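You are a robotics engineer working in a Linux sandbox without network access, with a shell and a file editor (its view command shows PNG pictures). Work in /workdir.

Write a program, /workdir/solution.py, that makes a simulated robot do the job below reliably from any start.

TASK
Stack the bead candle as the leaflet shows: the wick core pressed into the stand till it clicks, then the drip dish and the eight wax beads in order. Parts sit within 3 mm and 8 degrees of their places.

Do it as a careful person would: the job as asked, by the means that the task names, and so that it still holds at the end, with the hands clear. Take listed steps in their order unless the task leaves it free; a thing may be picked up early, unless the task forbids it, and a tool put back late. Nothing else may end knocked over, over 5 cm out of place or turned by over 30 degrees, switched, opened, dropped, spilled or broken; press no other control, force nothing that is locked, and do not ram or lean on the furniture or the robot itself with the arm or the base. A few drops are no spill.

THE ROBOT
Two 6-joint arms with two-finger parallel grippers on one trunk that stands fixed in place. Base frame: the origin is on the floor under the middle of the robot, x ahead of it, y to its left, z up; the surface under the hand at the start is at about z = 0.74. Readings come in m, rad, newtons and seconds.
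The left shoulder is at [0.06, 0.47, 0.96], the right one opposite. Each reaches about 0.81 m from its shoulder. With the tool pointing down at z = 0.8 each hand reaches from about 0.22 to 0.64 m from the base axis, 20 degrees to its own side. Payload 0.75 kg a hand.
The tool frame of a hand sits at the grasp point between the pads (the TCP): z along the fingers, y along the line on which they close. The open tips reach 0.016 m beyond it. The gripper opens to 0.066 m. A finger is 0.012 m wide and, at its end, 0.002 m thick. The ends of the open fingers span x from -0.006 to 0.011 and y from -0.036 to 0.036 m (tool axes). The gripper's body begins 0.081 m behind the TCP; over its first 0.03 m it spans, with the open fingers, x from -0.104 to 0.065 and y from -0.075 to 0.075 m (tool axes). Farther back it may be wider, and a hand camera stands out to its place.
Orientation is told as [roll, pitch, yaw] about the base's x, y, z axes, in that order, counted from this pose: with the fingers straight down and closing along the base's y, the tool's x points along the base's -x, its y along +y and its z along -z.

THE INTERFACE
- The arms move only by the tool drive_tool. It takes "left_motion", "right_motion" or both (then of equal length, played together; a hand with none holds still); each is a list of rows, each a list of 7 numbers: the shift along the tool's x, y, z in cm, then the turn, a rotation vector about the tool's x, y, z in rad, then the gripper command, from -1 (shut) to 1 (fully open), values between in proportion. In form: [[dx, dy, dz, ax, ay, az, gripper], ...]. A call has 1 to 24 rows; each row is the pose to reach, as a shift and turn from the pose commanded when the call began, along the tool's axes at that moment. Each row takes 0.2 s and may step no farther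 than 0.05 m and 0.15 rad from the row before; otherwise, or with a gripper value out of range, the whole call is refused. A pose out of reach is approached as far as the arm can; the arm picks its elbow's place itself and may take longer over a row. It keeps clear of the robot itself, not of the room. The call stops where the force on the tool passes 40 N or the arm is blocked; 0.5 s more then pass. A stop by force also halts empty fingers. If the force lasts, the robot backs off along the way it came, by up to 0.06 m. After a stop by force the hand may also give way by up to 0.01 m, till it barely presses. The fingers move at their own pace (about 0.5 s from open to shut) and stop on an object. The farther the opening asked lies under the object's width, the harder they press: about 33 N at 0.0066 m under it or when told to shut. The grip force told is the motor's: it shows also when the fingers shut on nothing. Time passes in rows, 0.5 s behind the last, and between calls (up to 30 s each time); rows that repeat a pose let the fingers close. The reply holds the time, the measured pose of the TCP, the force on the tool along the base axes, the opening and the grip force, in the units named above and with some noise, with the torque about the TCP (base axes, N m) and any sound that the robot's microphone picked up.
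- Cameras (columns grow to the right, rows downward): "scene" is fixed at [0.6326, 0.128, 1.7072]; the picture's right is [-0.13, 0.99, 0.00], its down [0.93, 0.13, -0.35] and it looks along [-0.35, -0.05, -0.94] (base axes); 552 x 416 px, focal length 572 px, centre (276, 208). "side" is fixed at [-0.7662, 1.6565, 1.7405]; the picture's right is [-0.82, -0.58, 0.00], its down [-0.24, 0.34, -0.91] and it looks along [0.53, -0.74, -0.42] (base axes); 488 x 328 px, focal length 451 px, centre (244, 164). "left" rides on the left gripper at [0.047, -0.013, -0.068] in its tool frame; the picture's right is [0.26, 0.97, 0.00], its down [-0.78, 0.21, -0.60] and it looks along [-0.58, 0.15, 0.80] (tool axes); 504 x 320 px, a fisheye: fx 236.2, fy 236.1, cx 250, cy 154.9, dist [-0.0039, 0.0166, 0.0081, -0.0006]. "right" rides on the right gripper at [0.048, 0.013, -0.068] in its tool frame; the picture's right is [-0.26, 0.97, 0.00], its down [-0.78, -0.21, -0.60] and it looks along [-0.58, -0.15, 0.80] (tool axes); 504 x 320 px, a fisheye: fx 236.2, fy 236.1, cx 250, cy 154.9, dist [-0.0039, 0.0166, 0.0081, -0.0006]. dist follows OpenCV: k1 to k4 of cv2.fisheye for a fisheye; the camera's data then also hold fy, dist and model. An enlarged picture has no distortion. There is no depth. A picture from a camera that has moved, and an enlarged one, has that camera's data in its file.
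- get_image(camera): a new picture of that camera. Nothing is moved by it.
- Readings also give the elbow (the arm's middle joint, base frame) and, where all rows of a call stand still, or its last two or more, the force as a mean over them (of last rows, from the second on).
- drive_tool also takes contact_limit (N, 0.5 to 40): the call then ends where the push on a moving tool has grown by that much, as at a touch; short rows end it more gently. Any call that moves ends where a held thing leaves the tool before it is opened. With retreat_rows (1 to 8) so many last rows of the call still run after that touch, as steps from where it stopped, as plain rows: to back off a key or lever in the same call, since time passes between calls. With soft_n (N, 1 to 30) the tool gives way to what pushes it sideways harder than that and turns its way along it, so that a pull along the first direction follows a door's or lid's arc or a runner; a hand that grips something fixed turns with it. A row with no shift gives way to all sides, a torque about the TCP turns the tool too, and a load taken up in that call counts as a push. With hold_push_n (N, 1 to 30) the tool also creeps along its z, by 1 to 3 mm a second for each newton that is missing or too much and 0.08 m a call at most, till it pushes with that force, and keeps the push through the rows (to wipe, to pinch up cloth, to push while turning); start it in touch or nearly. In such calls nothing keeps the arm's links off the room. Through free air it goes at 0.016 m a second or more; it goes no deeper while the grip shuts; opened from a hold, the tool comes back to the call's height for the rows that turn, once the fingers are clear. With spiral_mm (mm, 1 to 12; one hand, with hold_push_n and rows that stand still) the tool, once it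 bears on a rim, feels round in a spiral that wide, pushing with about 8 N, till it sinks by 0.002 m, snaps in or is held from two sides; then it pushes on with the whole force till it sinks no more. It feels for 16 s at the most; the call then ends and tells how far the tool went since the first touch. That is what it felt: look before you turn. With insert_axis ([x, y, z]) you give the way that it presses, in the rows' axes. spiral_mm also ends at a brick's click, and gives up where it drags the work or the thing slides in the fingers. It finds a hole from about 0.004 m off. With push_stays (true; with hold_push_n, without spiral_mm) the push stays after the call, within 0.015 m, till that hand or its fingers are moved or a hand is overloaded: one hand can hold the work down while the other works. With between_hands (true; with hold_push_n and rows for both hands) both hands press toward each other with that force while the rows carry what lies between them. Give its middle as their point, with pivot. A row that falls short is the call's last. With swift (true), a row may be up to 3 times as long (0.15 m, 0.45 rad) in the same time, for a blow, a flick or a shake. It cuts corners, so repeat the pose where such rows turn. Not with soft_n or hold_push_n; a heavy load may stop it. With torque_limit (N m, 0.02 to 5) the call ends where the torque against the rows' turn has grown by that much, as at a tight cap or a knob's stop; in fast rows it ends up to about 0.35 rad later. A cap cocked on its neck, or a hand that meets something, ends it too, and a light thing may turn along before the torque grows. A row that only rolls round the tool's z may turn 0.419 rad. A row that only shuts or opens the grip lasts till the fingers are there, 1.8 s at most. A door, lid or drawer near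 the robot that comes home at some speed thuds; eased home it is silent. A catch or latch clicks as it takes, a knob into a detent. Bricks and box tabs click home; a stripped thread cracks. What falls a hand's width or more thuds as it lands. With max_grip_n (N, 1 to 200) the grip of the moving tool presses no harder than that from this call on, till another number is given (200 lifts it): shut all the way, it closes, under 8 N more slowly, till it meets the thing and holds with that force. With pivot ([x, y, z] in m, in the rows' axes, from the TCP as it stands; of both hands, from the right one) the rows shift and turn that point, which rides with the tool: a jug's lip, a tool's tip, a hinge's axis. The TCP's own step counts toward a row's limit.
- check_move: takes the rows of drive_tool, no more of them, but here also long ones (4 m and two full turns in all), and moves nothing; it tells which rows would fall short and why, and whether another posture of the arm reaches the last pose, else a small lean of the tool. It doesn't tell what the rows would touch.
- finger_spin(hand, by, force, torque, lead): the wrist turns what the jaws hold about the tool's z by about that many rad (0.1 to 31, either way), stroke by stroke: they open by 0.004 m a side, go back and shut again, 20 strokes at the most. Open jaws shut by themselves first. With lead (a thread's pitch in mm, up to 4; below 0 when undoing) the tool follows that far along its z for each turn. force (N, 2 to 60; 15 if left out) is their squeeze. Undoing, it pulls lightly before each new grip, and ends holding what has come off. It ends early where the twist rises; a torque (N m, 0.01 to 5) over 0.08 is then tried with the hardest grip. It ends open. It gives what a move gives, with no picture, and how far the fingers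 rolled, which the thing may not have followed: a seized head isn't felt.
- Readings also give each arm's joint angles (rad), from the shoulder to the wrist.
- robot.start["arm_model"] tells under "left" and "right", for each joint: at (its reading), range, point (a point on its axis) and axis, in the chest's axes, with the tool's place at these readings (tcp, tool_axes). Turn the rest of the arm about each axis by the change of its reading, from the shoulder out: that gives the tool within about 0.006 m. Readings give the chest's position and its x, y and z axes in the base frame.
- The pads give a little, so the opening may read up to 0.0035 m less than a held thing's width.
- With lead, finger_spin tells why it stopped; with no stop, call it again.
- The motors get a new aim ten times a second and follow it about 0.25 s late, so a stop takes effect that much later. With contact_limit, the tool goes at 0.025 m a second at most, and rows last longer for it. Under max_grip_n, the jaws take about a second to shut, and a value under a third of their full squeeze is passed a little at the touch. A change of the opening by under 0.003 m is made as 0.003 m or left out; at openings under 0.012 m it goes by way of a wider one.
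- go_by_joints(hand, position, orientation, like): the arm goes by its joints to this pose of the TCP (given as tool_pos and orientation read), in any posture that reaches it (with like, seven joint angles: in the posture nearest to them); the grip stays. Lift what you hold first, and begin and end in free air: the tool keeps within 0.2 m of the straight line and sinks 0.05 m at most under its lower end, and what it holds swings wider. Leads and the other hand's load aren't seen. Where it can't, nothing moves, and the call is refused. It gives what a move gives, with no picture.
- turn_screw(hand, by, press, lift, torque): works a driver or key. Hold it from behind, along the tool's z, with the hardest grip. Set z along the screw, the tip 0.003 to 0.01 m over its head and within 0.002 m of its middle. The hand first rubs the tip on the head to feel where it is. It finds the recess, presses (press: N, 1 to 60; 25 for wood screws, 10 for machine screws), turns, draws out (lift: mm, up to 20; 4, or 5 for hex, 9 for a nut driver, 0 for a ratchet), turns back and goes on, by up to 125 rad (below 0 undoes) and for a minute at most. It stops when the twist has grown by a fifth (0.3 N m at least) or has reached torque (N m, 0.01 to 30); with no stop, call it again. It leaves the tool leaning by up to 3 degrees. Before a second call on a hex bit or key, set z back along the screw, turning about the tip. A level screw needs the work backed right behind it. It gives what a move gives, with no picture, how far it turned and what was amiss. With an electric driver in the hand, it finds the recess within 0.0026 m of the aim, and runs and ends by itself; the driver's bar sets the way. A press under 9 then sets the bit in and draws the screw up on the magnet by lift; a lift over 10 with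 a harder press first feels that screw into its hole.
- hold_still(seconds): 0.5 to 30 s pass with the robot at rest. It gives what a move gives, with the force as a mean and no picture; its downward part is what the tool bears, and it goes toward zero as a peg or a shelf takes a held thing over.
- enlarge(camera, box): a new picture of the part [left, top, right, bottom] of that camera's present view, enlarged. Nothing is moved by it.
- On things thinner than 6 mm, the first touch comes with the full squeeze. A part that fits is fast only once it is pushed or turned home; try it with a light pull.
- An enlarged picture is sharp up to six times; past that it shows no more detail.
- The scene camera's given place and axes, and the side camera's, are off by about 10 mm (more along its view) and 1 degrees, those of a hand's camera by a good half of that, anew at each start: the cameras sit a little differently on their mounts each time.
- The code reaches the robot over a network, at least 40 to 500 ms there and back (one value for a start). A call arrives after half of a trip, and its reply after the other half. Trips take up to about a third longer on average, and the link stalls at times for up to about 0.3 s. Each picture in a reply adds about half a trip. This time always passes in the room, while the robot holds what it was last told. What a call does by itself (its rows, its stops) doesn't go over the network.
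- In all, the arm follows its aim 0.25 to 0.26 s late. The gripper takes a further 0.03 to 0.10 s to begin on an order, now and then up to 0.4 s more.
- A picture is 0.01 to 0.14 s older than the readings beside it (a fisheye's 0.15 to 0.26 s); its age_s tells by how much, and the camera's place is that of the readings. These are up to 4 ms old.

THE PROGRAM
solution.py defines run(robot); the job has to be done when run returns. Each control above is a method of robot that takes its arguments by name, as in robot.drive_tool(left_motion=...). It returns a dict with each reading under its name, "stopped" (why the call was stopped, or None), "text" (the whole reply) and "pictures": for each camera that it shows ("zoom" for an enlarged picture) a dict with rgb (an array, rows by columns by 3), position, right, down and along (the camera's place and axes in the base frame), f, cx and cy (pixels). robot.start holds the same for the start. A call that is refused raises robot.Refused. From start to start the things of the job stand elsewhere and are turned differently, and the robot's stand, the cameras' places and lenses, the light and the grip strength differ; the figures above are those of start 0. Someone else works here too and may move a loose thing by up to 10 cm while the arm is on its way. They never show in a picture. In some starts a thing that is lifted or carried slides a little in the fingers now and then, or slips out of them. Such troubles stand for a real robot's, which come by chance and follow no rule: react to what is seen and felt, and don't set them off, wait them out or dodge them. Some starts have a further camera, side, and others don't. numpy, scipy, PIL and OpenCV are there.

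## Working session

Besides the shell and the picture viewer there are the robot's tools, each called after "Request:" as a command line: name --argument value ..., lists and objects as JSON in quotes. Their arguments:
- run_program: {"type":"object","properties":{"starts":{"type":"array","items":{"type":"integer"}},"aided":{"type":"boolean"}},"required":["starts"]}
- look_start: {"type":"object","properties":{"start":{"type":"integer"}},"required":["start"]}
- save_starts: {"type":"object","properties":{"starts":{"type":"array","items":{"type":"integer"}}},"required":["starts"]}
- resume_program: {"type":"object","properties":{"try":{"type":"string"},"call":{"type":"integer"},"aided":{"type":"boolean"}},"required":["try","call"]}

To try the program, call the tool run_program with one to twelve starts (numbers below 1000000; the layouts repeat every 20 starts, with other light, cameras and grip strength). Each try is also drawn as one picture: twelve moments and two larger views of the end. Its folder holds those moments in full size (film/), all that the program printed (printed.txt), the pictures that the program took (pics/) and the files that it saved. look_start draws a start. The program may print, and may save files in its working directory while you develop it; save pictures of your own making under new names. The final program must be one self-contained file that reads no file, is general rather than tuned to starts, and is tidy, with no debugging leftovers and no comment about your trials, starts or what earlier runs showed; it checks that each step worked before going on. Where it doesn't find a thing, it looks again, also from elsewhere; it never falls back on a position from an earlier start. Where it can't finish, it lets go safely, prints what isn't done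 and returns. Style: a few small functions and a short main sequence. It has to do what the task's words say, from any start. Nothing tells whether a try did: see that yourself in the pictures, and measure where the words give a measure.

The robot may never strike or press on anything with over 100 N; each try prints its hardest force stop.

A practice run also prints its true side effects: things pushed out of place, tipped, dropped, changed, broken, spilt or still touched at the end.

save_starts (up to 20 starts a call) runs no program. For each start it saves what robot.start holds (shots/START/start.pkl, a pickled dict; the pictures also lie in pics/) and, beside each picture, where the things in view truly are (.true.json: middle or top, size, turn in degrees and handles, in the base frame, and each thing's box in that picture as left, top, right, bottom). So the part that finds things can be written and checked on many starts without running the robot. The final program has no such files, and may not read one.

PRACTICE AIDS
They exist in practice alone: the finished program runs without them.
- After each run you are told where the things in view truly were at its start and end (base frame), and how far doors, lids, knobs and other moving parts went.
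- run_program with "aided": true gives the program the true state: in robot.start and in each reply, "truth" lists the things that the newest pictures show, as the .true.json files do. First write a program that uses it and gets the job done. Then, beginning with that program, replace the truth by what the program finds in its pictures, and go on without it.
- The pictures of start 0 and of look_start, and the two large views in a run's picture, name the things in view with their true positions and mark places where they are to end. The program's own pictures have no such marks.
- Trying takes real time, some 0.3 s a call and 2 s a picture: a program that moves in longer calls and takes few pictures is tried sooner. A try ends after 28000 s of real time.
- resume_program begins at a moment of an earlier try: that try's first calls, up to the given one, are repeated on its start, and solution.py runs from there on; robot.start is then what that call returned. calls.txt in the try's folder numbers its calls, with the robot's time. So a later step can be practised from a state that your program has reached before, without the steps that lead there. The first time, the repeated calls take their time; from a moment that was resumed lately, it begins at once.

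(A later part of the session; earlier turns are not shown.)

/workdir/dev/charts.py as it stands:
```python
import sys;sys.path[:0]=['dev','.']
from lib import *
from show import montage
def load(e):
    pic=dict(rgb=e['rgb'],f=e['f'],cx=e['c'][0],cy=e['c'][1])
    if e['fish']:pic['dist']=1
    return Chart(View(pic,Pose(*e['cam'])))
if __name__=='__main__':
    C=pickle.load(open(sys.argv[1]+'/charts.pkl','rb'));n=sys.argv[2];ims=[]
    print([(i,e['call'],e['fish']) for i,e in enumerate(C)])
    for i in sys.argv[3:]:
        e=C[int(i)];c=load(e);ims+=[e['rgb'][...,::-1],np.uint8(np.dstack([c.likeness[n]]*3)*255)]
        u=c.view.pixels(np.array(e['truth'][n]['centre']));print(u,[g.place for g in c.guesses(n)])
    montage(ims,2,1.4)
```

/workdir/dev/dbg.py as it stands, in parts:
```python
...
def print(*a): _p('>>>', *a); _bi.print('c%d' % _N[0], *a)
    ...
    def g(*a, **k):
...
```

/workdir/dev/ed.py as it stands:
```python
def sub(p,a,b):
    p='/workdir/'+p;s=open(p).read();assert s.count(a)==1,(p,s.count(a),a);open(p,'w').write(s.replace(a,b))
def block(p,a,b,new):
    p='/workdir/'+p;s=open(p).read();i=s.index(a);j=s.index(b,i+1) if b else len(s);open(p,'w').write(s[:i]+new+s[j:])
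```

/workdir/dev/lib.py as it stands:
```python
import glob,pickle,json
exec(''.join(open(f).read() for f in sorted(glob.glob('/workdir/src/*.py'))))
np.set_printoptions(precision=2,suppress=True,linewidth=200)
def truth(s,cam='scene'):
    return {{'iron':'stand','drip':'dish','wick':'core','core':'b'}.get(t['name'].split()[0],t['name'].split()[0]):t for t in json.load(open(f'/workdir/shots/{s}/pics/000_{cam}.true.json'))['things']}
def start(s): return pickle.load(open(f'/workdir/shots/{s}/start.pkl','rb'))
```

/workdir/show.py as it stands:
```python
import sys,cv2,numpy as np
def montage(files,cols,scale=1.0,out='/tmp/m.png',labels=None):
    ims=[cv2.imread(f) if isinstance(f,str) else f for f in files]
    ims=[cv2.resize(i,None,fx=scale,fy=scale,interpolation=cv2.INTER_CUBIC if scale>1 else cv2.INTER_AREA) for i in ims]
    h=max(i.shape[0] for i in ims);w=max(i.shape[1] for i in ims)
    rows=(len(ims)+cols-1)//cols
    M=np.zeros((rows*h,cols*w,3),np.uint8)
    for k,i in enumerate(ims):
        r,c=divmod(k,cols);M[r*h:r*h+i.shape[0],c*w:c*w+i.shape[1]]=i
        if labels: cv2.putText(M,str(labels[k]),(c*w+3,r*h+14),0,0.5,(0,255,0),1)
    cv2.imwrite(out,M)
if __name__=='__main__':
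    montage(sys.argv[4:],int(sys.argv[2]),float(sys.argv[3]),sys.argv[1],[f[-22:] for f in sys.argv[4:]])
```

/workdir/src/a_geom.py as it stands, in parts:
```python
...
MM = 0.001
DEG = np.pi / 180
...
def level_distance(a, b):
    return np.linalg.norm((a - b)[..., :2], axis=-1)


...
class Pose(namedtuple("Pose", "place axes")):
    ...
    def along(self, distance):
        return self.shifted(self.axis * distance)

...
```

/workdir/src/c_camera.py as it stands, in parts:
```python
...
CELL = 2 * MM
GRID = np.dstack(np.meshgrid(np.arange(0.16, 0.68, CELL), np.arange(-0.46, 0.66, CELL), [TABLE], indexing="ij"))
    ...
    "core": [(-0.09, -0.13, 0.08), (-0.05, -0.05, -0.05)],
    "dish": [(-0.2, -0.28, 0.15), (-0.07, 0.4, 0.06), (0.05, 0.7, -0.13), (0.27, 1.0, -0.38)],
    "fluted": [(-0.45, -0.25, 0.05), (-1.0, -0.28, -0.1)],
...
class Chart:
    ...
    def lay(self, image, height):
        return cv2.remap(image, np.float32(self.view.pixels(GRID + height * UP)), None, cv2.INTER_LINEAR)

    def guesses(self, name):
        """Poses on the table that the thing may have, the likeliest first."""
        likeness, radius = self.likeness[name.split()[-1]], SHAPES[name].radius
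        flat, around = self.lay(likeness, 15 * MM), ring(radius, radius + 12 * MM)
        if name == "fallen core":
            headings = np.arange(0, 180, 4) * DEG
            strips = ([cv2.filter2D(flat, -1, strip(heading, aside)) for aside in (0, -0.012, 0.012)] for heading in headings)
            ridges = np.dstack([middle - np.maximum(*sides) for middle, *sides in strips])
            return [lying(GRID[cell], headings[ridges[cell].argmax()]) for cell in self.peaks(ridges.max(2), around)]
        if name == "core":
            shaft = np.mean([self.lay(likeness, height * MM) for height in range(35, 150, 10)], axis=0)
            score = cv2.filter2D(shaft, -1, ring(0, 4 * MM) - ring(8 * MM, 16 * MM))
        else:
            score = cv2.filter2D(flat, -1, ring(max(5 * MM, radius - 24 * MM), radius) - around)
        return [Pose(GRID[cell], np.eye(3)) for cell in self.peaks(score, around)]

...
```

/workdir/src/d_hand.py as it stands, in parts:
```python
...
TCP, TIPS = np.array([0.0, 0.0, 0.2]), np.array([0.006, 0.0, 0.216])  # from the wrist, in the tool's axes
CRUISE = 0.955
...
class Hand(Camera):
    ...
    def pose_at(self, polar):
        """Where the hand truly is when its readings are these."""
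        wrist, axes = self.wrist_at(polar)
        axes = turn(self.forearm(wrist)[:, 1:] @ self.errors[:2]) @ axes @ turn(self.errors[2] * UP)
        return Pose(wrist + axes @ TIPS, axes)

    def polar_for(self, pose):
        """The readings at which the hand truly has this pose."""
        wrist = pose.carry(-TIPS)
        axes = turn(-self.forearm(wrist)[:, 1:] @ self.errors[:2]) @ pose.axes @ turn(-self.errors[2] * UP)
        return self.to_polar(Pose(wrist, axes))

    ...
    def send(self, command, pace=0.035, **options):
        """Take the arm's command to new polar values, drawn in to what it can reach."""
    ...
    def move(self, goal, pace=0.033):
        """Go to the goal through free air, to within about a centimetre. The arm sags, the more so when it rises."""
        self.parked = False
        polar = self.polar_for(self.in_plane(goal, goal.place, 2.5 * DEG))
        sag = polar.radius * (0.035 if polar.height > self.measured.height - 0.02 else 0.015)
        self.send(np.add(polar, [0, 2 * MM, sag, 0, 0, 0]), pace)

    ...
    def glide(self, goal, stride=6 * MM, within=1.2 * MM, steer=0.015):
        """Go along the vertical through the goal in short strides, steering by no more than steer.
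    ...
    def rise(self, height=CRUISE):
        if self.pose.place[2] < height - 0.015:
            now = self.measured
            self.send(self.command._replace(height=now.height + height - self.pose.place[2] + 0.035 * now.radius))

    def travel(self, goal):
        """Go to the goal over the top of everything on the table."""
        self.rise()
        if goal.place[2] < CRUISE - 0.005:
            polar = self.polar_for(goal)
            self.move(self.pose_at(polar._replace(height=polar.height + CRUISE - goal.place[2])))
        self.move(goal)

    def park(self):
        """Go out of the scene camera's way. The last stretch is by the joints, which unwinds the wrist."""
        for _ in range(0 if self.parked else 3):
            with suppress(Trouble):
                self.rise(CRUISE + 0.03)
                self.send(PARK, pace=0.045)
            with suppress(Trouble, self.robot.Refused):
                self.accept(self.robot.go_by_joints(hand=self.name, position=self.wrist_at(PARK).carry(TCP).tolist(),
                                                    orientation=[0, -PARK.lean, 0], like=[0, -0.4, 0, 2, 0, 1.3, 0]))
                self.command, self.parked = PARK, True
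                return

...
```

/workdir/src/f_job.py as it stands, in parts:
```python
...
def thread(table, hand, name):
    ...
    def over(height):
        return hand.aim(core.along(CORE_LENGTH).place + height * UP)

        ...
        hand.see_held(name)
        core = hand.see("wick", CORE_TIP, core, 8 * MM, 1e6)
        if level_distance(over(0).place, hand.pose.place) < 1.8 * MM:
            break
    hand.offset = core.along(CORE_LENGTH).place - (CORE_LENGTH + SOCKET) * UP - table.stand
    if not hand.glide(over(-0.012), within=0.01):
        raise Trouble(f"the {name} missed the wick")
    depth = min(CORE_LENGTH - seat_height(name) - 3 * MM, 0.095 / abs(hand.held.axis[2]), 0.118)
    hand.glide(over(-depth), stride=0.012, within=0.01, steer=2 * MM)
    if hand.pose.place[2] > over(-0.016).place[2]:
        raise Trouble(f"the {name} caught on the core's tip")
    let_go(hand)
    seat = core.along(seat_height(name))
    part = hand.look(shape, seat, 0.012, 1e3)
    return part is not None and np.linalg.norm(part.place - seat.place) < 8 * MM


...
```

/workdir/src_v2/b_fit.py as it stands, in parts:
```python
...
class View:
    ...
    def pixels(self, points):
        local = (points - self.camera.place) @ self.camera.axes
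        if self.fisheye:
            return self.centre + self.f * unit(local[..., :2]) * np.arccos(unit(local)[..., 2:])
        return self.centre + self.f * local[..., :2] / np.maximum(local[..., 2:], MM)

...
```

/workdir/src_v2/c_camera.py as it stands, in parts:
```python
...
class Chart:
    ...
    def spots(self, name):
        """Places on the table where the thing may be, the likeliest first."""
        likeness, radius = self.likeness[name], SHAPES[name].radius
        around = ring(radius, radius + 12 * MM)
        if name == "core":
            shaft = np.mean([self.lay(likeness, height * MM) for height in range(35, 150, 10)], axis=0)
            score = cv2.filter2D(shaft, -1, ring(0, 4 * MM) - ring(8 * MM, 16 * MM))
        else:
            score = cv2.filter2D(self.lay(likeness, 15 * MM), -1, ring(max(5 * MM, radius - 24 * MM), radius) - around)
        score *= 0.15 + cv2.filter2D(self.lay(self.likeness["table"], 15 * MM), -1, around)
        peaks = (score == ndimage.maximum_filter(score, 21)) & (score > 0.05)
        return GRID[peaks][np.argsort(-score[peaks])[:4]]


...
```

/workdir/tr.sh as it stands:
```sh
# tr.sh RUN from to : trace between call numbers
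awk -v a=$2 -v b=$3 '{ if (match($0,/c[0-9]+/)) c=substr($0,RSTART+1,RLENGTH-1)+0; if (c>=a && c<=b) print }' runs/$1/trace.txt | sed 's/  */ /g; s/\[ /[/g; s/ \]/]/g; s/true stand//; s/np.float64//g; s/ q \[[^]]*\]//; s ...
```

View /tmp/m.png

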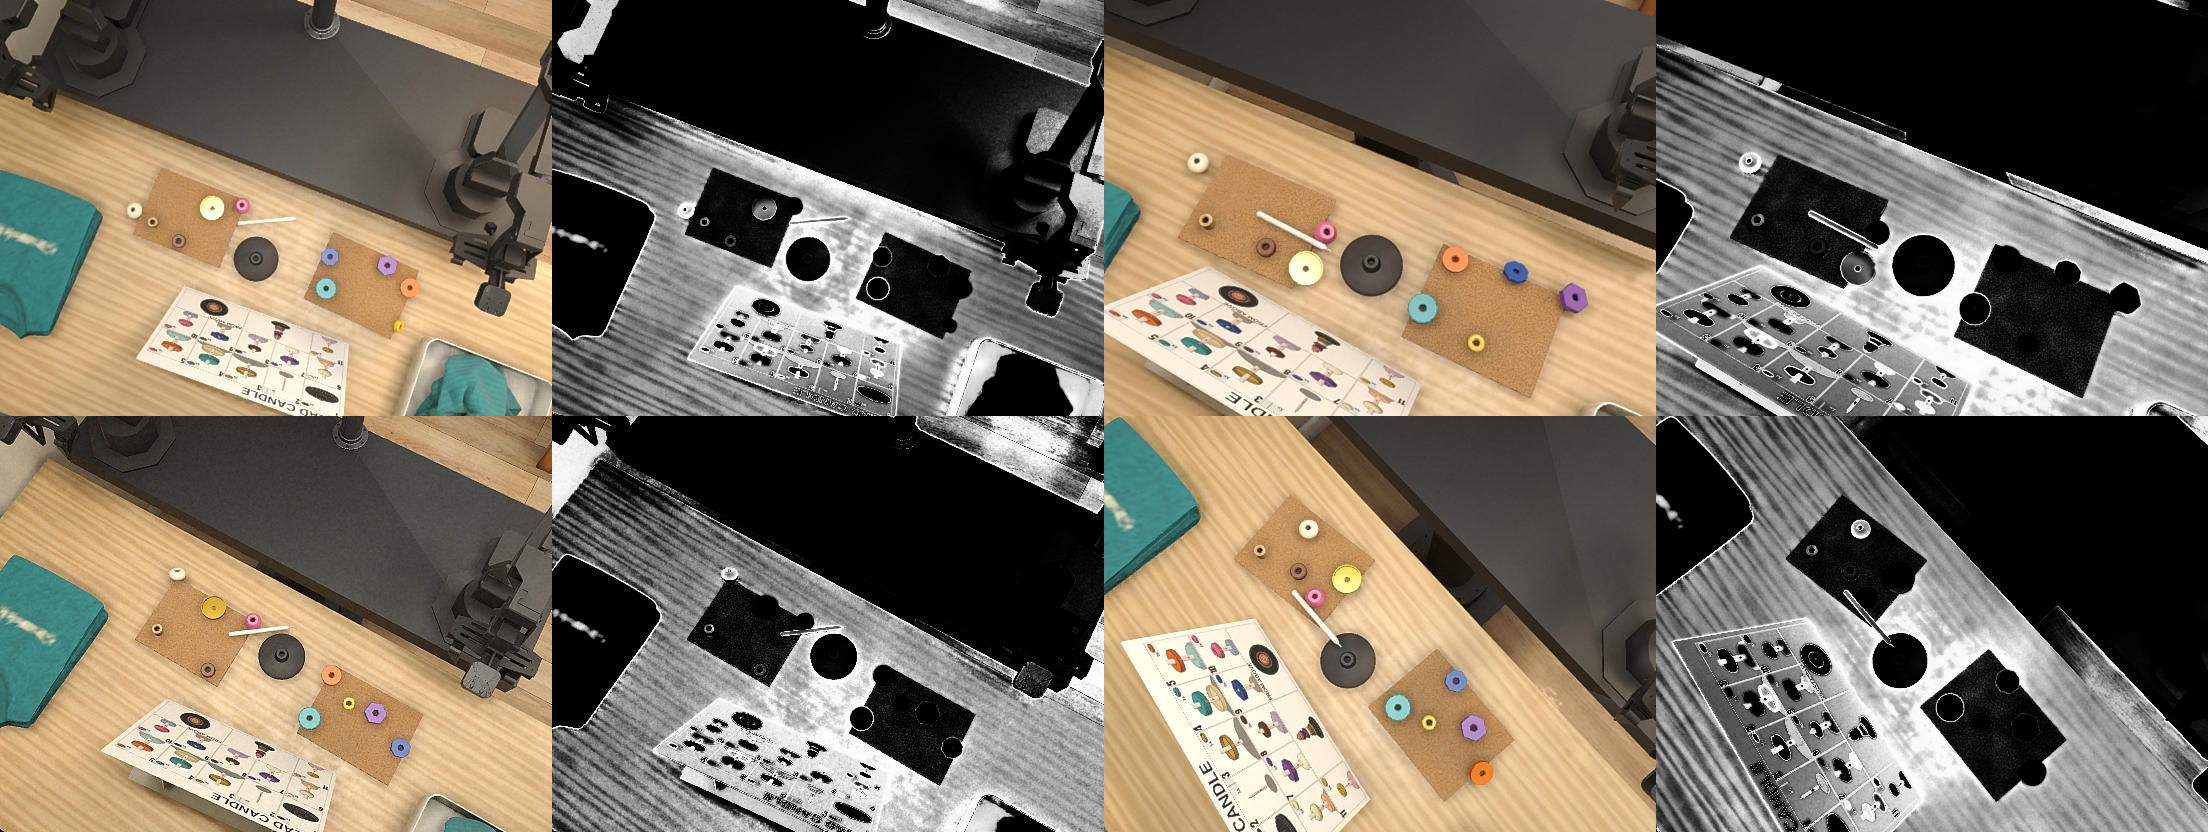

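```bash
cd /workdir && cat > dev/t13.py <<'E'
import sys;sys.path[:0]=['dev','.']
from lib import *
from charts import load
from show import montage
ims=[]
for r in ('11','14','24','27'):
    C=pickle.load(open('runs/013_start%s/charts.pkl'%r,'rb'))
    S=[e for e in C if not e['fish']]
    e=S[1];t=e['truth']['core']
    c=load(e)
    white=c.tints@[-1,-1,2]
    fl=c.lay(np.float32(white),0.012)
    cell=np.int32((np.array(t['centre'])-GRID[0,0])[:2]/CELL)
    w=fl[cell[0]-20:cell[0]+20,cell[1]-20:cell[1]+20];T=c.lay(c.tints,0.012)[cell[0]-20:cell[0]+20,cell[1]-20:cell[1]+20]
    o=np.argsort(-w.ravel());print(r,T.reshape(-1,3)[o[[0,20,50,80,120,160]]])
    ims+=[np.uint8(np.dstack([np.clip(fl*400,0,255)]*3)),np.uint8(np.dstack([c.lay(c.likeness['round'],.012)*255]*3))]
montage(ims,2,1.4)
E
python3 dev/t13.py
```

```text
11 [[-0.18 -0.22  0.13]
 [-0.17 -0.2   0.13]
 [-0.17 -0.19  0.12]
 [-0.16 -0.18  0.12]
 [-0.14 -0.17  0.1 ]
 [-0.11 -0.16  0.08]]
14 [[-0.19 -0.22  0.14]
 [-0.19 -0.21  0.14]
 [-0.18 -0.21  0.14]
 [-0.15 -0.21  0.13]
 [-0.19 -0.14  0.13]
 [-0.12 -0.19  0.1 ]]
24 [[-0.18 -0.27  0.12]
 [-0.18 -0.24  0.12]
 [-0.18 -0.22  0.12]
 [-0.18 -0.21  0.12]
 [-0.17 -0.19  0.11]
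 [-0.16 -0.19  0.09]]
27 [[-0.17 -0.27  0.12]
 [-0.17 -0.25  0.12]
 [-0.17 -0.25  0.12]
 [-0.17 -0.23  0.11]
 [-0.17 -0.2   0.11]
 [-0.12 -0.18  0.07]]
```

View /tmp/m.png

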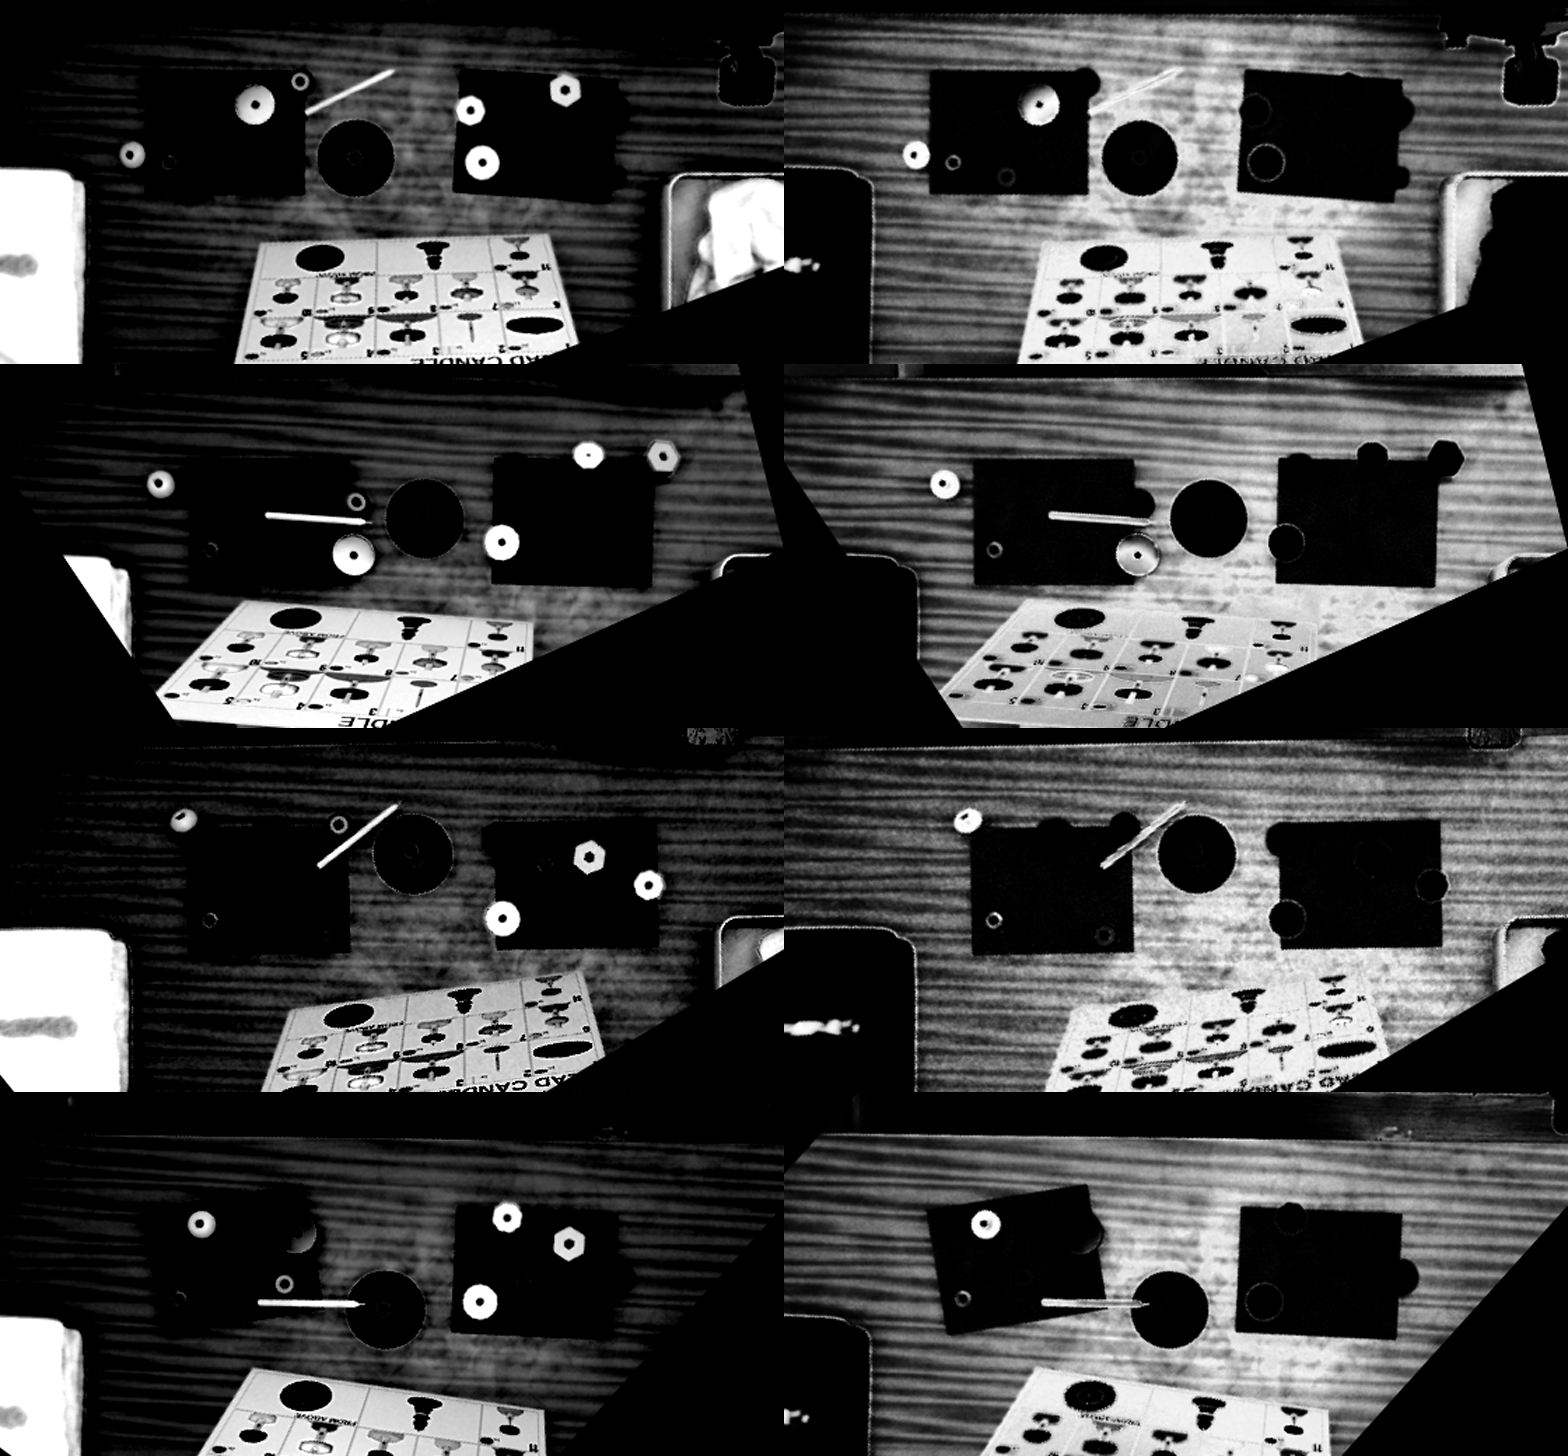

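```bash
cd /workdir && python3 - <<'E'
import sys;sys.path[:0]=['dev']
from ed import *
sub('src/c_camera.py','''    "dish": [(-0.2, -0.28''','''    "fallen core": [(-0.22, -0.32, 0.15), (-0.18, -0.22, 0.12)],
    "dish": [(-0.2, -0.28''')
sub('src/c_camera.py','self.likeness[name.split()[-1]]','self.likeness[name]')
E
cat > dev/t13.py <<'E'
import sys;sys.path[:0]=['dev','.']
from lib import *
from charts import load
from show import montage
ims=[]
for r in ('11','14','24','27'):
    C=pickle.load(open('runs/013_start%s/charts.pkl'%r,'rb'))
    for e in C[1:9]:
        t=e['truth']['core']
        c=load(e);u=c.view.pixels(np.array(t['centre']))
        if not((u>0)&(u<c.view.size)).all() or t['tilt']<50: continue
        print(r,e['call'],e['fish'],np.int32(u),[(int(1000*level_distance(g.along(.076).place,np.array(t['centre'])))) for g in c.guesses('fallen core')])
        if e['fish']: ims+=[e['rgb'][...,::-1],np.uint8(np.dstack([c.likeness['fallen core']*255]*3))]
montage(ims[:24],4,.9)
E
python3 dev/t13.py
```

```text
11 79 False [271 219] [21, 379, 614, 348]
11 118 True [204  40] [12, 198, 260, 182]
11 134 True [206  41] [24, 12, 195, 188]
11 150 True [107  92] [7, 39, 191, 498]
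11 166 True [107  92] [6, 39, 194, 496]
11 182 True [31 34] [27, 592, 340, 481]
11 198 True [31 36] [27, 590, 340, 481]
11 214 True [324  87] [16, 59, 725, 117]
14 83 False [182 235] [13, 86, 85, 118]
14 169 False [182 234] [13, 87, 85, 117]
14 226 False [182 234] [13, 87, 85, 117]
14 288 False [182 234] [13, 87, 85, 117]
14 377 False [182 233] [12, 88, 86, 122]
24 80 False [256 216] [24, 60, 72, 461]
24 119 True [178  48] [51, 25, 217, 302]
24 135 True [178  48] [51, 27, 218, 302]
24 148 True [328 110] [91, 42, 25, 376]
24 160 False [256 216] [24, 41, 72, 463]
24 199 True [179  49] [48, 27, 216, 304]
24 215 True [179  48] [51, 25, 217, 305]
24 232 True [347  75] [90, 83, 187, 285]
27 78 False [208 208] [14, 75, 79, 371]
27 116 True [254 157] [5, 78, 82, 366]
27 132 True [254 157] [6, 78, 82, 364]
27 148 True [102  73] [9, 76, 358, 302]
27 160 False [208 208] [14, 77, 79, 371]
27 198 True [252 155] [3, 78, 83, 368]
27 214 True [253 156] [8, 76, 82, 364]
27 226 True [101  72] [8, 74, 360, 302]
```

View /tmp/m.png

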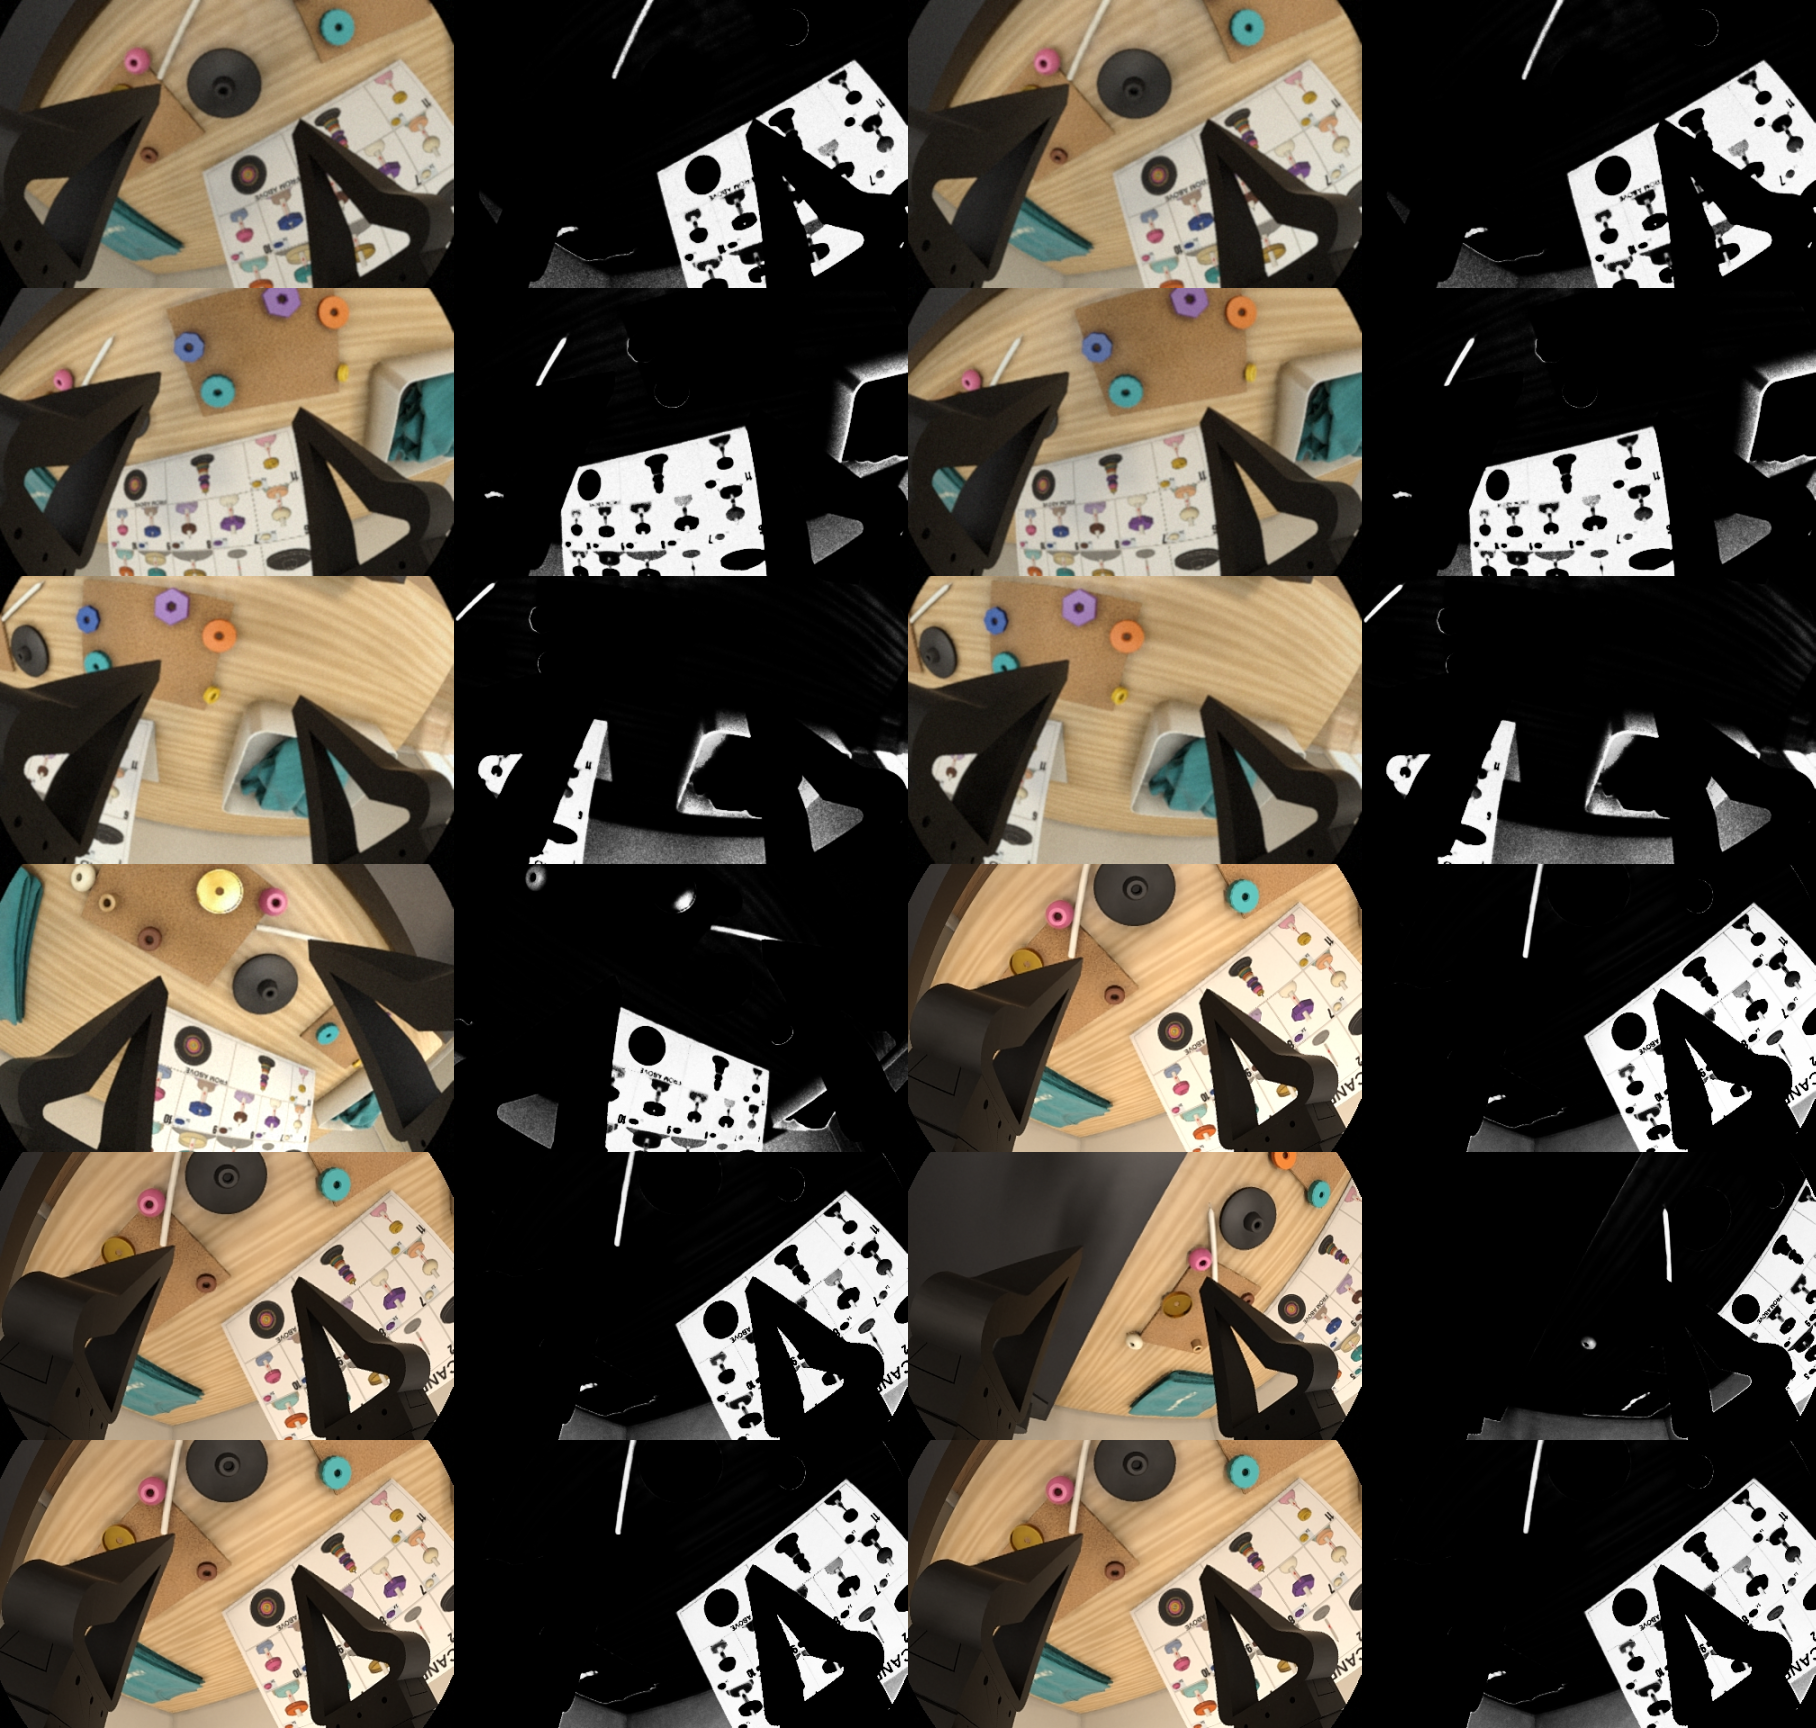

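```bash
cd /workdir && cat dev/t11.py; ls -la /tmp/E.pkl; awk '{ if (match($0,/c[0-9]+/)) c=substr($0,RSTART+1,RLENGTH-1)+0; if (c>=108 && c<=152) print }' runs/013_start14/trace.txt | sed 's/  */ /g; s/\[ /[/g; s/ \]/]/g; s/true stand.*rel//; s/np.float64//g' | cut -c1-330
```

```text
import sys,os,time;sys.path[:0]=['dev','.']
from charts import *
from collections import Counter
E=pickle.load(open('/tmp/E.pkl','rb'));R={};t0=time.time();bad=[]
for e in E:
    c=load(e)
    for n in list(e['s'])+(['core'] if 'core' in e['truth'] and e['truth']['core']['centre'][2]<.828 else []):
        P=c.spots(n);d=level_distance(P,np.array(e['truth'][n]['centre'])) if len(P) else [1];i=int(np.argmin(d))
        k=i if d[i]<.025 else 9;R.setdefault((e['fish'],n),Counter())[k]+=1;R[e['fish'],n][-1]+=len(P)
        if k>1 and not e['fish']:bad.append((e['tag'],n,k))
for k in sorted(R):print(k,sorted(R[k].items()))
print(bad,time.time()-t0)
-rw-r--r-- 1 agent agent 81441681 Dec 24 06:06 /tmp/E.pkl
 c108 r [275.5 -51.7 981.4] lag [-0.9 2.7 -15.5 -8.7] att [38. 0. 0.] q [0.2 35.4 -0.1] F [0.5 0.4 -1.6] w 66.0 
 c109 r [258.5 -464.9 1016.4] lag [0.8 4.5 -5.3 -1.1] att [11.5 0. 0.] q [-0.1 77.9 0.1] F [2.3 -0.3 0.1] w 66.0 
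== pick core fallen core c110 t95
 #23 c111 fit core 0.21 at [334. 257.4 777.] d [-18. 16.3 29.9] ax [-0.1 1.7] | err [-59.1 271.6 98.9] tilt 90
 #24 c112 fit core 0.17 at [437.1 255.1 790.4] d [-25. 15.5 43.4] ax [-0.3 0.8] | err [43.8 268.1 112.4] tilt 90
 #25 c113 fit core 0.17 at [412.1 119. 716.] d [-25.9 0.6 -31.] ax [-0.1 -0.7] | err [19. 130.1 38.] tilt 90
 #26 c114 fit core 0.11 at [473.3 512. 799.8] d [-7.1 -11.9 52.8] ax [-0.8 0.3] | err [79.3 524.3 121.8] tilt 90
 #27 c115 fit fallen core 0.81 at [374.9 -81.5 750.5] d [-1.3 12.3 0.5] ax [4.4 57.1] | err [-12.3 6.3 -1.5] tilt 90
 #28 c115 fit fallen core 0.81 at [374.9 -81.5 750.5] d [-1.3 12.3 0.5] ax [4.4 57.1] | err [-12.3 6.3 -1.5] tilt 90
== best_grasp fallen core left c115 t100
 -> Grasp(cost=(3.678961305179267), lean=58, spin=(2.3736477827122884))
== best_grasp fallen core right c115 t100
 -> Grasp(cost=(3.12148637743981), lean=67, spin=(0.5585053606381855))
== overlook fallen core right c115 t100
 c116 r [291.1 -183.9 955.6] lag [0.8 -2.4 -5.3 -3.5] att [-0. 0. -0.] q [0. 75.3 0.3] F [-1.2 -2.3 -0.6] w 66.0 
 #29 c118 fit fallen core 0.75 at [381.4 -89.1 751.6] d [-0.3 -2.9 1.4] ax [2.8 57.2] | err [-8. -1.2 -1.3] tilt 90
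 #30 c118 fit fallen core 0.77 at [381.8 -86.3 751.] d [0.7 -0.1 -0.4] ax [3.2 57.2] | err [-7. 1.6 -3.1] tilt 90
== best_grasp fallen core right c118 t103
 -> Grasp(cost=(4.3851837543435215), lean=67, spin=(0.4188790204786391))
 c119 r [362.5 -56.4 954.9] lag [-0.1 2.9 -10. -4.1] att [-16.4 22. -20.4] q [-24.5 116.6 -32.1] F [-1.9 -5.4 -0.2] w 32.0 
 c120 r [374.4 -33.2 818.3] lag [0.5 0.4 -10.8 -5.4] att [-16.4 22. -20.4] q [-22.7 105.1 -26.8] F [-2.3 -4.1 1.4] w 32.0 
 #31 c122 fit fallen core 0.78 at [382.7 -87.6 756.3] d [1.5 -1.3 4.6] ax [3.5 57.2] | err [-5.6 0.3 1.5] tilt 90
 c123 r [382.8 -53.9 797.9] lag [1.6 1.8 -24.4 -9.9] att [-15.2 22.4 -22.] q [-22.4 96.5 -24.8] F [3.1 6.4 -1.] w 32.0 
 c124 r [385.6 -51.4 790.6] lag [1.5 1.3 -23.4 -9.5] att [-13.7 22.4 -22.] q [-22.5 93.9 -23.8] F [3.3 6.2 -1.2] w 32.0 
 c125 r [386.7 -49.8 790.4] lag [1.3 0.9 -14.8 -6.9] att [-13.8 22.4 -22.1] q [-22.5 93.5 -23.6] F [-1.6 -2.9 0.1] w 32.0 
 c126 r [387.3 -48.9 788.4] lag [1.2 0.3 -7.7 -3.1] att [-14.5 22.4 -22.1] q [-22.5 92.8 -23.3] F [0.6 1.6 1.] w 32.0 
 c127 r [386.1 -51.5 780.3] lag [0.5 0.6 -7.8 -3.3] att [-15.5 22.4 -22.1] q [-22.4 93.3 -23.3] F [-1.3 -1.2 0.] w 32.0 
 c128 r [386.2 -51.3 776.] lag [-0.2 0.5 -3.9 -2.9] att [-15.5 22.4 -22.1] q [-22.3 92.5 -23.] F [-0.2 0.9 1.] w 32.0 
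 c129 r [385.3 -52.6 763.8] lag [-1. -0.4 -8.2 -3.2] att [-15.6 22.4 -22.1] q [-22.3 91.2 -22.6] F [1.3 2.1 0.8] w 32.0 
 glide True off [-0.5 -1.3 -4.5]
 #32 c131 fit fallen core 0.78 at [382.5 -86.3 757.5] d [-0. 1.2 0.5] ax [3.7 57.2] | err [-5.6 1.5 2.] tilt 90
 c132 r [385.5 -49.4 758.] lag [-1.1 -0.6 -8. -3.6] att [-15.9 22.4 -21.9] q [-22.2 92.8 -23.] F [-2.1 -6.2 1.3] w 32.0 
 c133 r [385.6 -49.1 757.8] lag [-1. -0.2 -3. -3.] att [-16.1 22.4 -21.9] q [-22.2 92.8 -23.1] F [0.2 0.5 6.3] w 32.0 
 c134 r [385.6 -49.1 757.8] lag [-0.9 -0.4 -8.2 -3.5] att [-15.9 22.4 -21.9] q [-22.2 92.8 -23.1] F [0.2 1.3 5.3] w 32.0 
 glide False off [-0.1 1. 4.6]
 #33 c136 fit fallen core 0.78 at [382.4 -86.1 757.6] d [-0.1 0.2 0.1] ax [3.7 57.2] | err [-5.7 1.7 2.1] tilt 90
 c137 r [385.6 -49. 757.6] lag [-0.1 -0.5 -3.7 -2.8] att [-16.1 22.3 -21.9] q [-22.4 92.7 -23.1] F [1. 3.9 10.8] w 31.7 
 c138 r [385.6 -49. 757.7] lag [-0.1 -0.7 -8.5 -3.3] att [-15.9 22.4 -21.9] q [-22.4 92.7 -23.2] F [-1.3 -2.4 7.] w 31.7 
 glide False off [0. 0.9 4.4]
 #34 c140 fit fallen core 0.78 at [382.4 -86.1 757.6] d [-0. 0. -0.] ax [3.7 57.2] | err [-5.7 1.8 2.1] tilt 90
 c141 r [385.6 -48.9 757.5] lag [0.2 -0.6 -8.8 -3.3] att [-15.9 22.4 -21.9] q [-22.5 92.6 -23.1] F [1. 3.6 2.8] w 8.3  [2. -151. 754.]/90
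 c142 r [384.2 -51.5 757.6] lag [0.1 -1.3 -21.4 -5.9] att [-15.9 22.4 -22.] q [-22.5 92.9 -23.2] F [3.9 6.4 -0.7] w 8.3  [1. -153. 754.]/90
 c143 r [384.5 -50.8 766.7] lag [0.1 0.2 -25.6 -10.1] att [-15.3 22.4 -22.] q [-22.5 94.9 -24.1] F [0.8 1.9 -2.2] w 8.3  [1. -152. 763.]/90
 c144 r [385.7 -47.9 778.6] lag [-0.1 0.8 -25.4 -9.7] att [-14.1 22.4 -21.9] q [-22.4 94.7 -24.1] F [3.9 7.8 -1.4] w 8.3  [2. -149. 775.]/89
 c145 r [385.8 -47.7 787.] lag [-0.3 0.9 -25.3 -8.3] att [-14.3 22.4 -21.9] q [-22.4 95.1 -24.1] F [3.6 6.2 -2.5] w 8.3  [3. -149. 784.]/89
 glide True off [0.2 1.2 -0.5]
 #35 c147 fit CORE_FOOT 0.73 at [384.1 -85.2 786.3] d [0.4 -0.5 -0.5] ax [3.6 57.2] | err [-5.1 0.6 0.7] tilt 89
 held: tips ahead -1.6 up 37.4 lean 66.9 side -0.1
== insert_core right c147 t129
 c148 r [378.5 -62.6 951.5] lag [-0.4 7.9 -24.3 -8.5] att [-14.3 22.4 -21.9] q [-24.9 115.4 -33.4] F [-0.3 -0.1 -1.] w 8.3  [-6. -163. 948.]/89
 !c149 drive_tool ["right hand out of reach, approached as far as the arm can: row 15 (row 15: the arm can't take that pose from this posture; short by 0.004 m and 0.035 rad)"]
>>> Trouble: the right arm fell short
 c151 r [359.3 78. 965.7] lag [0.2 -3.2 -4.2 -0.4] att [57.6 1.2 -4.9] q [-9.8 8.4 4.4] F [0.5 1.2 -2.1] w 8.3  [-24. -56. 1006.]/9
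 c152 r [370.5 -66.9 986.6] lag [5.3 -5.8 12.8 6.2] att [-16.8 22.4 -22.] q [-25.3 117.6 -34.2] F [-2.6 -5.5 -1.6] w 8.3  [-14. -167. 984.]/88
```

```bash
cd /workdir && python3 - <<'E'
import sys;sys.path[:0]=['dev']
from ed import *
block('src/d_hand.py','    def travel(self, goal):','    def park(self):','''    def travel(self, goal):
        """Go to the goal over the top of everything on the table. A tilt is changed only with the wrist well bent."""
        self.rise()
        polar = self.polar_for(goal)
        if abs(polar.tilt - self.command.tilt) > 5 * DEG and max(polar.lean, self.command.lean) > 25 * DEG:
            self.send(self.command._replace(height=CRUISE + TIPS[2] + 0.01, lean=0, tilt=0))
        if goal.place[2] < CRUISE - 0.005:
            self.move(self.pose_at(polar._replace(height=polar.height + CRUISE - goal.place[2])))
        self.move(goal)

''')
sub('src/f_job.py','''    hand.glide(over(-depth), stride=0.012, within=0.01, steer=2 * MM)
''','''    with suppress(Trouble):
        hand.glide(over(-depth), stride=0.012, within=0.01, steer=2 * MM)
''')
E
sed -i 's/P=c.spots(n)/P=np.array([g.place for g in c.guesses(n)])/' dev/t11.py; timeout 570 python3 dev/t11.py
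```

```text
(False, 'cone') [(-1, 66), (0, 52)]
(False, 'core') [(-1, 184), (0, 45), (9, 1)]
(False, 'dish') [(-1, 192), (0, 48)]
(False, 'drum') [(-1, 208), (0, 52)]
(False, 'flat') [(-1, 204), (0, 51)]
(False, 'flower') [(-1, 77), (0, 51)]
(False, 'fluted') [(-1, 183), (0, 51)]
(False, 'round') [(-1, 200), (0, 50)]
(False, 'six-sided') [(-1, 61), (0, 53)]
(False, 'small') [(-1, 145), (0, 52)]
(False, 'stand') [(-1, 212), (0, 49), (1, 1), (3, 1), (9, 2)]
(True, 'cone') [(-1, 82), (0, 48)]
(True, 'core') [(-1, 320), (0, 52), (1, 6), (2, 1), (9, 21)]
(True, 'dish') [(-1, 268), (0, 67)]
(True, 'drum') [(-1, 292), (0, 69), (9, 4)]
(True, 'flat') [(-1, 149), (0, 38)]
(True, 'flower') [(-1, 58), (0, 55), (9, 2)]
(True, 'fluted') [(-1, 194), (0, 67), (1, 2), (9, 3)]
(True, 'round') [(-1, 280), (0, 57), (9, 13)]
(True, 'six-sided') [(-1, 57), (0, 46), (9, 2)]
(True, 'small') [(-1, 162), (0, 54), (1, 1), (9, 3)]
(True, 'stand') [(-1, 308), (0, 76), (9, 1)]
[('11s', 'stand', 9), ('12s', 'core', 9), ('28s', 'stand', 3), ('51s', 'stand', 9)] 58.84739875793457
```

```bash
cd /workdir && grep -h "fit fallen" runs/013_start*/trace.txt | awk '{print $6}' | sort | uniq -c | awk '{printf "%s:%s ",$2,$1}'; echo; grep -n -B6 "left the tool" runs/01[01]_start1[17]/trace.txt | sed 's/  */ /g; s/\[ /[/g; s/ \]/]/g; s/true stand.*rel//; s/ lag.* w / w /' | cut -c1-200
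```

```text
0.12:1 0.13:17 0.14:11 0.15:30 0.16:19 0.17:24 0.18:36 0.19:46 0.20:38 0.21:37 0.22:30 0.23:33 0.24:14 0.25:9 0.26:12 0.27:17 0.28:9 0.29:6 0.30:9 0.31:7 0.32:8 0.33:10 0.34:14 0.35:32 0.36:23 0.37:18 0.38:15 0.39:10 0.40:18 0.41:17 0.42:20 0.43:33 0.44:25 0.45:17 0.46:6 0.47:6 0.48:9 0.49:8 0.50:1 0.51:5 0.52:8 0.53:5 0.54:3 0.55:4 0.56:4 0.57:9 0.58:11 0.59:9 0.60:9 0.61:5 0.62:4 0.63:1 0.64:1 0.65:2 0.66:1 0.75:2 0.76:2 0.77:4 0.78:6 0.79:6 0.80:12 0.81:3 
runs/011_start11/trace.txt-435-== take left c380 t659
runs/011_start11/trace.txt-436- c381 l [287.3 351.5 751.8] w 44.3  [-51. 255. 756.]/0
runs/011_start11/trace.txt-437- c382 l [285. 351.5 785.4] w 44.3  [-53. 255. 790.]/1
runs/011_start11/trace.txt-438- #77 c384 fit six-sided 0.71 at [285.1 352.1 782.5] d [-0.1 0.1 0.8] ax [0.5 1.] | err [2.2 -4.7 -0.5] tilt 1
runs/011_start11/trace.txt-439- held: tips ahead 0.7 up 3.0 lean 29.2 side -0.3
runs/011_start11/trace.txt-440-== thread six-sided left c384 t666
runs/011_start11/trace.txt:441: !c385 drive_tool ['stopped in row 4 (left hand): the held thing left the tool; the commanded pose is now the measured one']
runs/011_start11/trace.txt:442:>>> Trouble: stopped in row 4 (left hand): the held thing left the tool; the commanded pose is now the measured one
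--
runs/011_start17/trace.txt-119-== take left c113 t180
runs/011_start17/trace.txt-120- c114 l [298.3 -98.7 747.2] w 57.8  [-114. -216. 755.]/0
runs/011_start17/trace.txt-121- c115 l [294.9 -93.2 767.6] w 57.6  [-117. -210. 775.]/0
runs/011_start17/trace.txt-122- #24 c117 fit dish 0.53 at [294.5 -91.7 764.4] d [0.1 0.1 -0.1] ax [0.1 -0.9] | err [-10.5 3.2 -5.1] tilt 0
runs/011_start17/trace.txt-123- held: tips ahead 1.2 up 3.2 lean 28.4 side -0.2
runs/011_start17/trace.txt-124-== thread dish left c117 t186
runs/011_start17/trace.txt:125: !c118 drive_tool ['stopped in row 6 (left hand): the held thing left the tool; the commanded pose is now the measured one']
runs/011_start17/trace.txt:126:>>> Trouble: stopped in row 6 (left hand): the held thing left the tool; the commanded pose is now the measured one
```

```bash
cd /workdir && cat > dev/t14.py <<'E'
import sys,os,time;sys.path[:0]=['dev','.']
from charts import *
E=pickle.load(open('/tmp/E.pkl','rb'))
D=[]
for e in E:
    if e['fish']: continue
    c=load(e)
    row=[]
    for n in ('stand','core','six-sided','small'):
        if n not in e['truth'] or e['truth'][n]['centre'][2]>.829 or (n=='core' and e['truth'][n]['centre'][2]>.828): continue
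        P=np.array([g.place for g in c.guesses(n)]);d=(P-np.array(e['truth'][n]['centre']))[:,:2]*1000
        row.append((n,np.int32(d[:2]).tolist()))
    if max(np.hypot(*r[1][0]) for r in row)>20: print(e['tag'],row)
E
python3 dev/t14.py
```

```text
11s [('stand', [[-33, -337], [56, 24]]), ('core', [[-1, 6], [48, 420]]), ('six-sided', [[2, -2]]), ('small', [[0, -3], [-123, -513]])]
12s [('stand', [[0, -3], [-163, 334]]), ('core', [[-96, 191], [-114, 253]]), ('six-sided', [[1, 5]]), ('small', [[2, 4], [-113, -361]])]
16s [('stand', [[-106, -386], [1, -4]]), ('core', [[-1, -5], [50, 16]]), ('six-sided', [[0, 5]]), ('small', [[1, 3], [-102, -354]])]
28s [('stand', [[61, 60], [-213, 302]]), ('core', [[-3, 4], [-147, 68]]), ('six-sided', [[-1, 5], [344, -206]]), ('small', [[1, 1], [205, 57]])]
51s [('stand', [[52, -395], [-53, -335]]), ('core', [[-3, 4], [50, 466]]), ('six-sided', [[0, 0]]), ('small', [[0, -3], [-125, -513]])]
```

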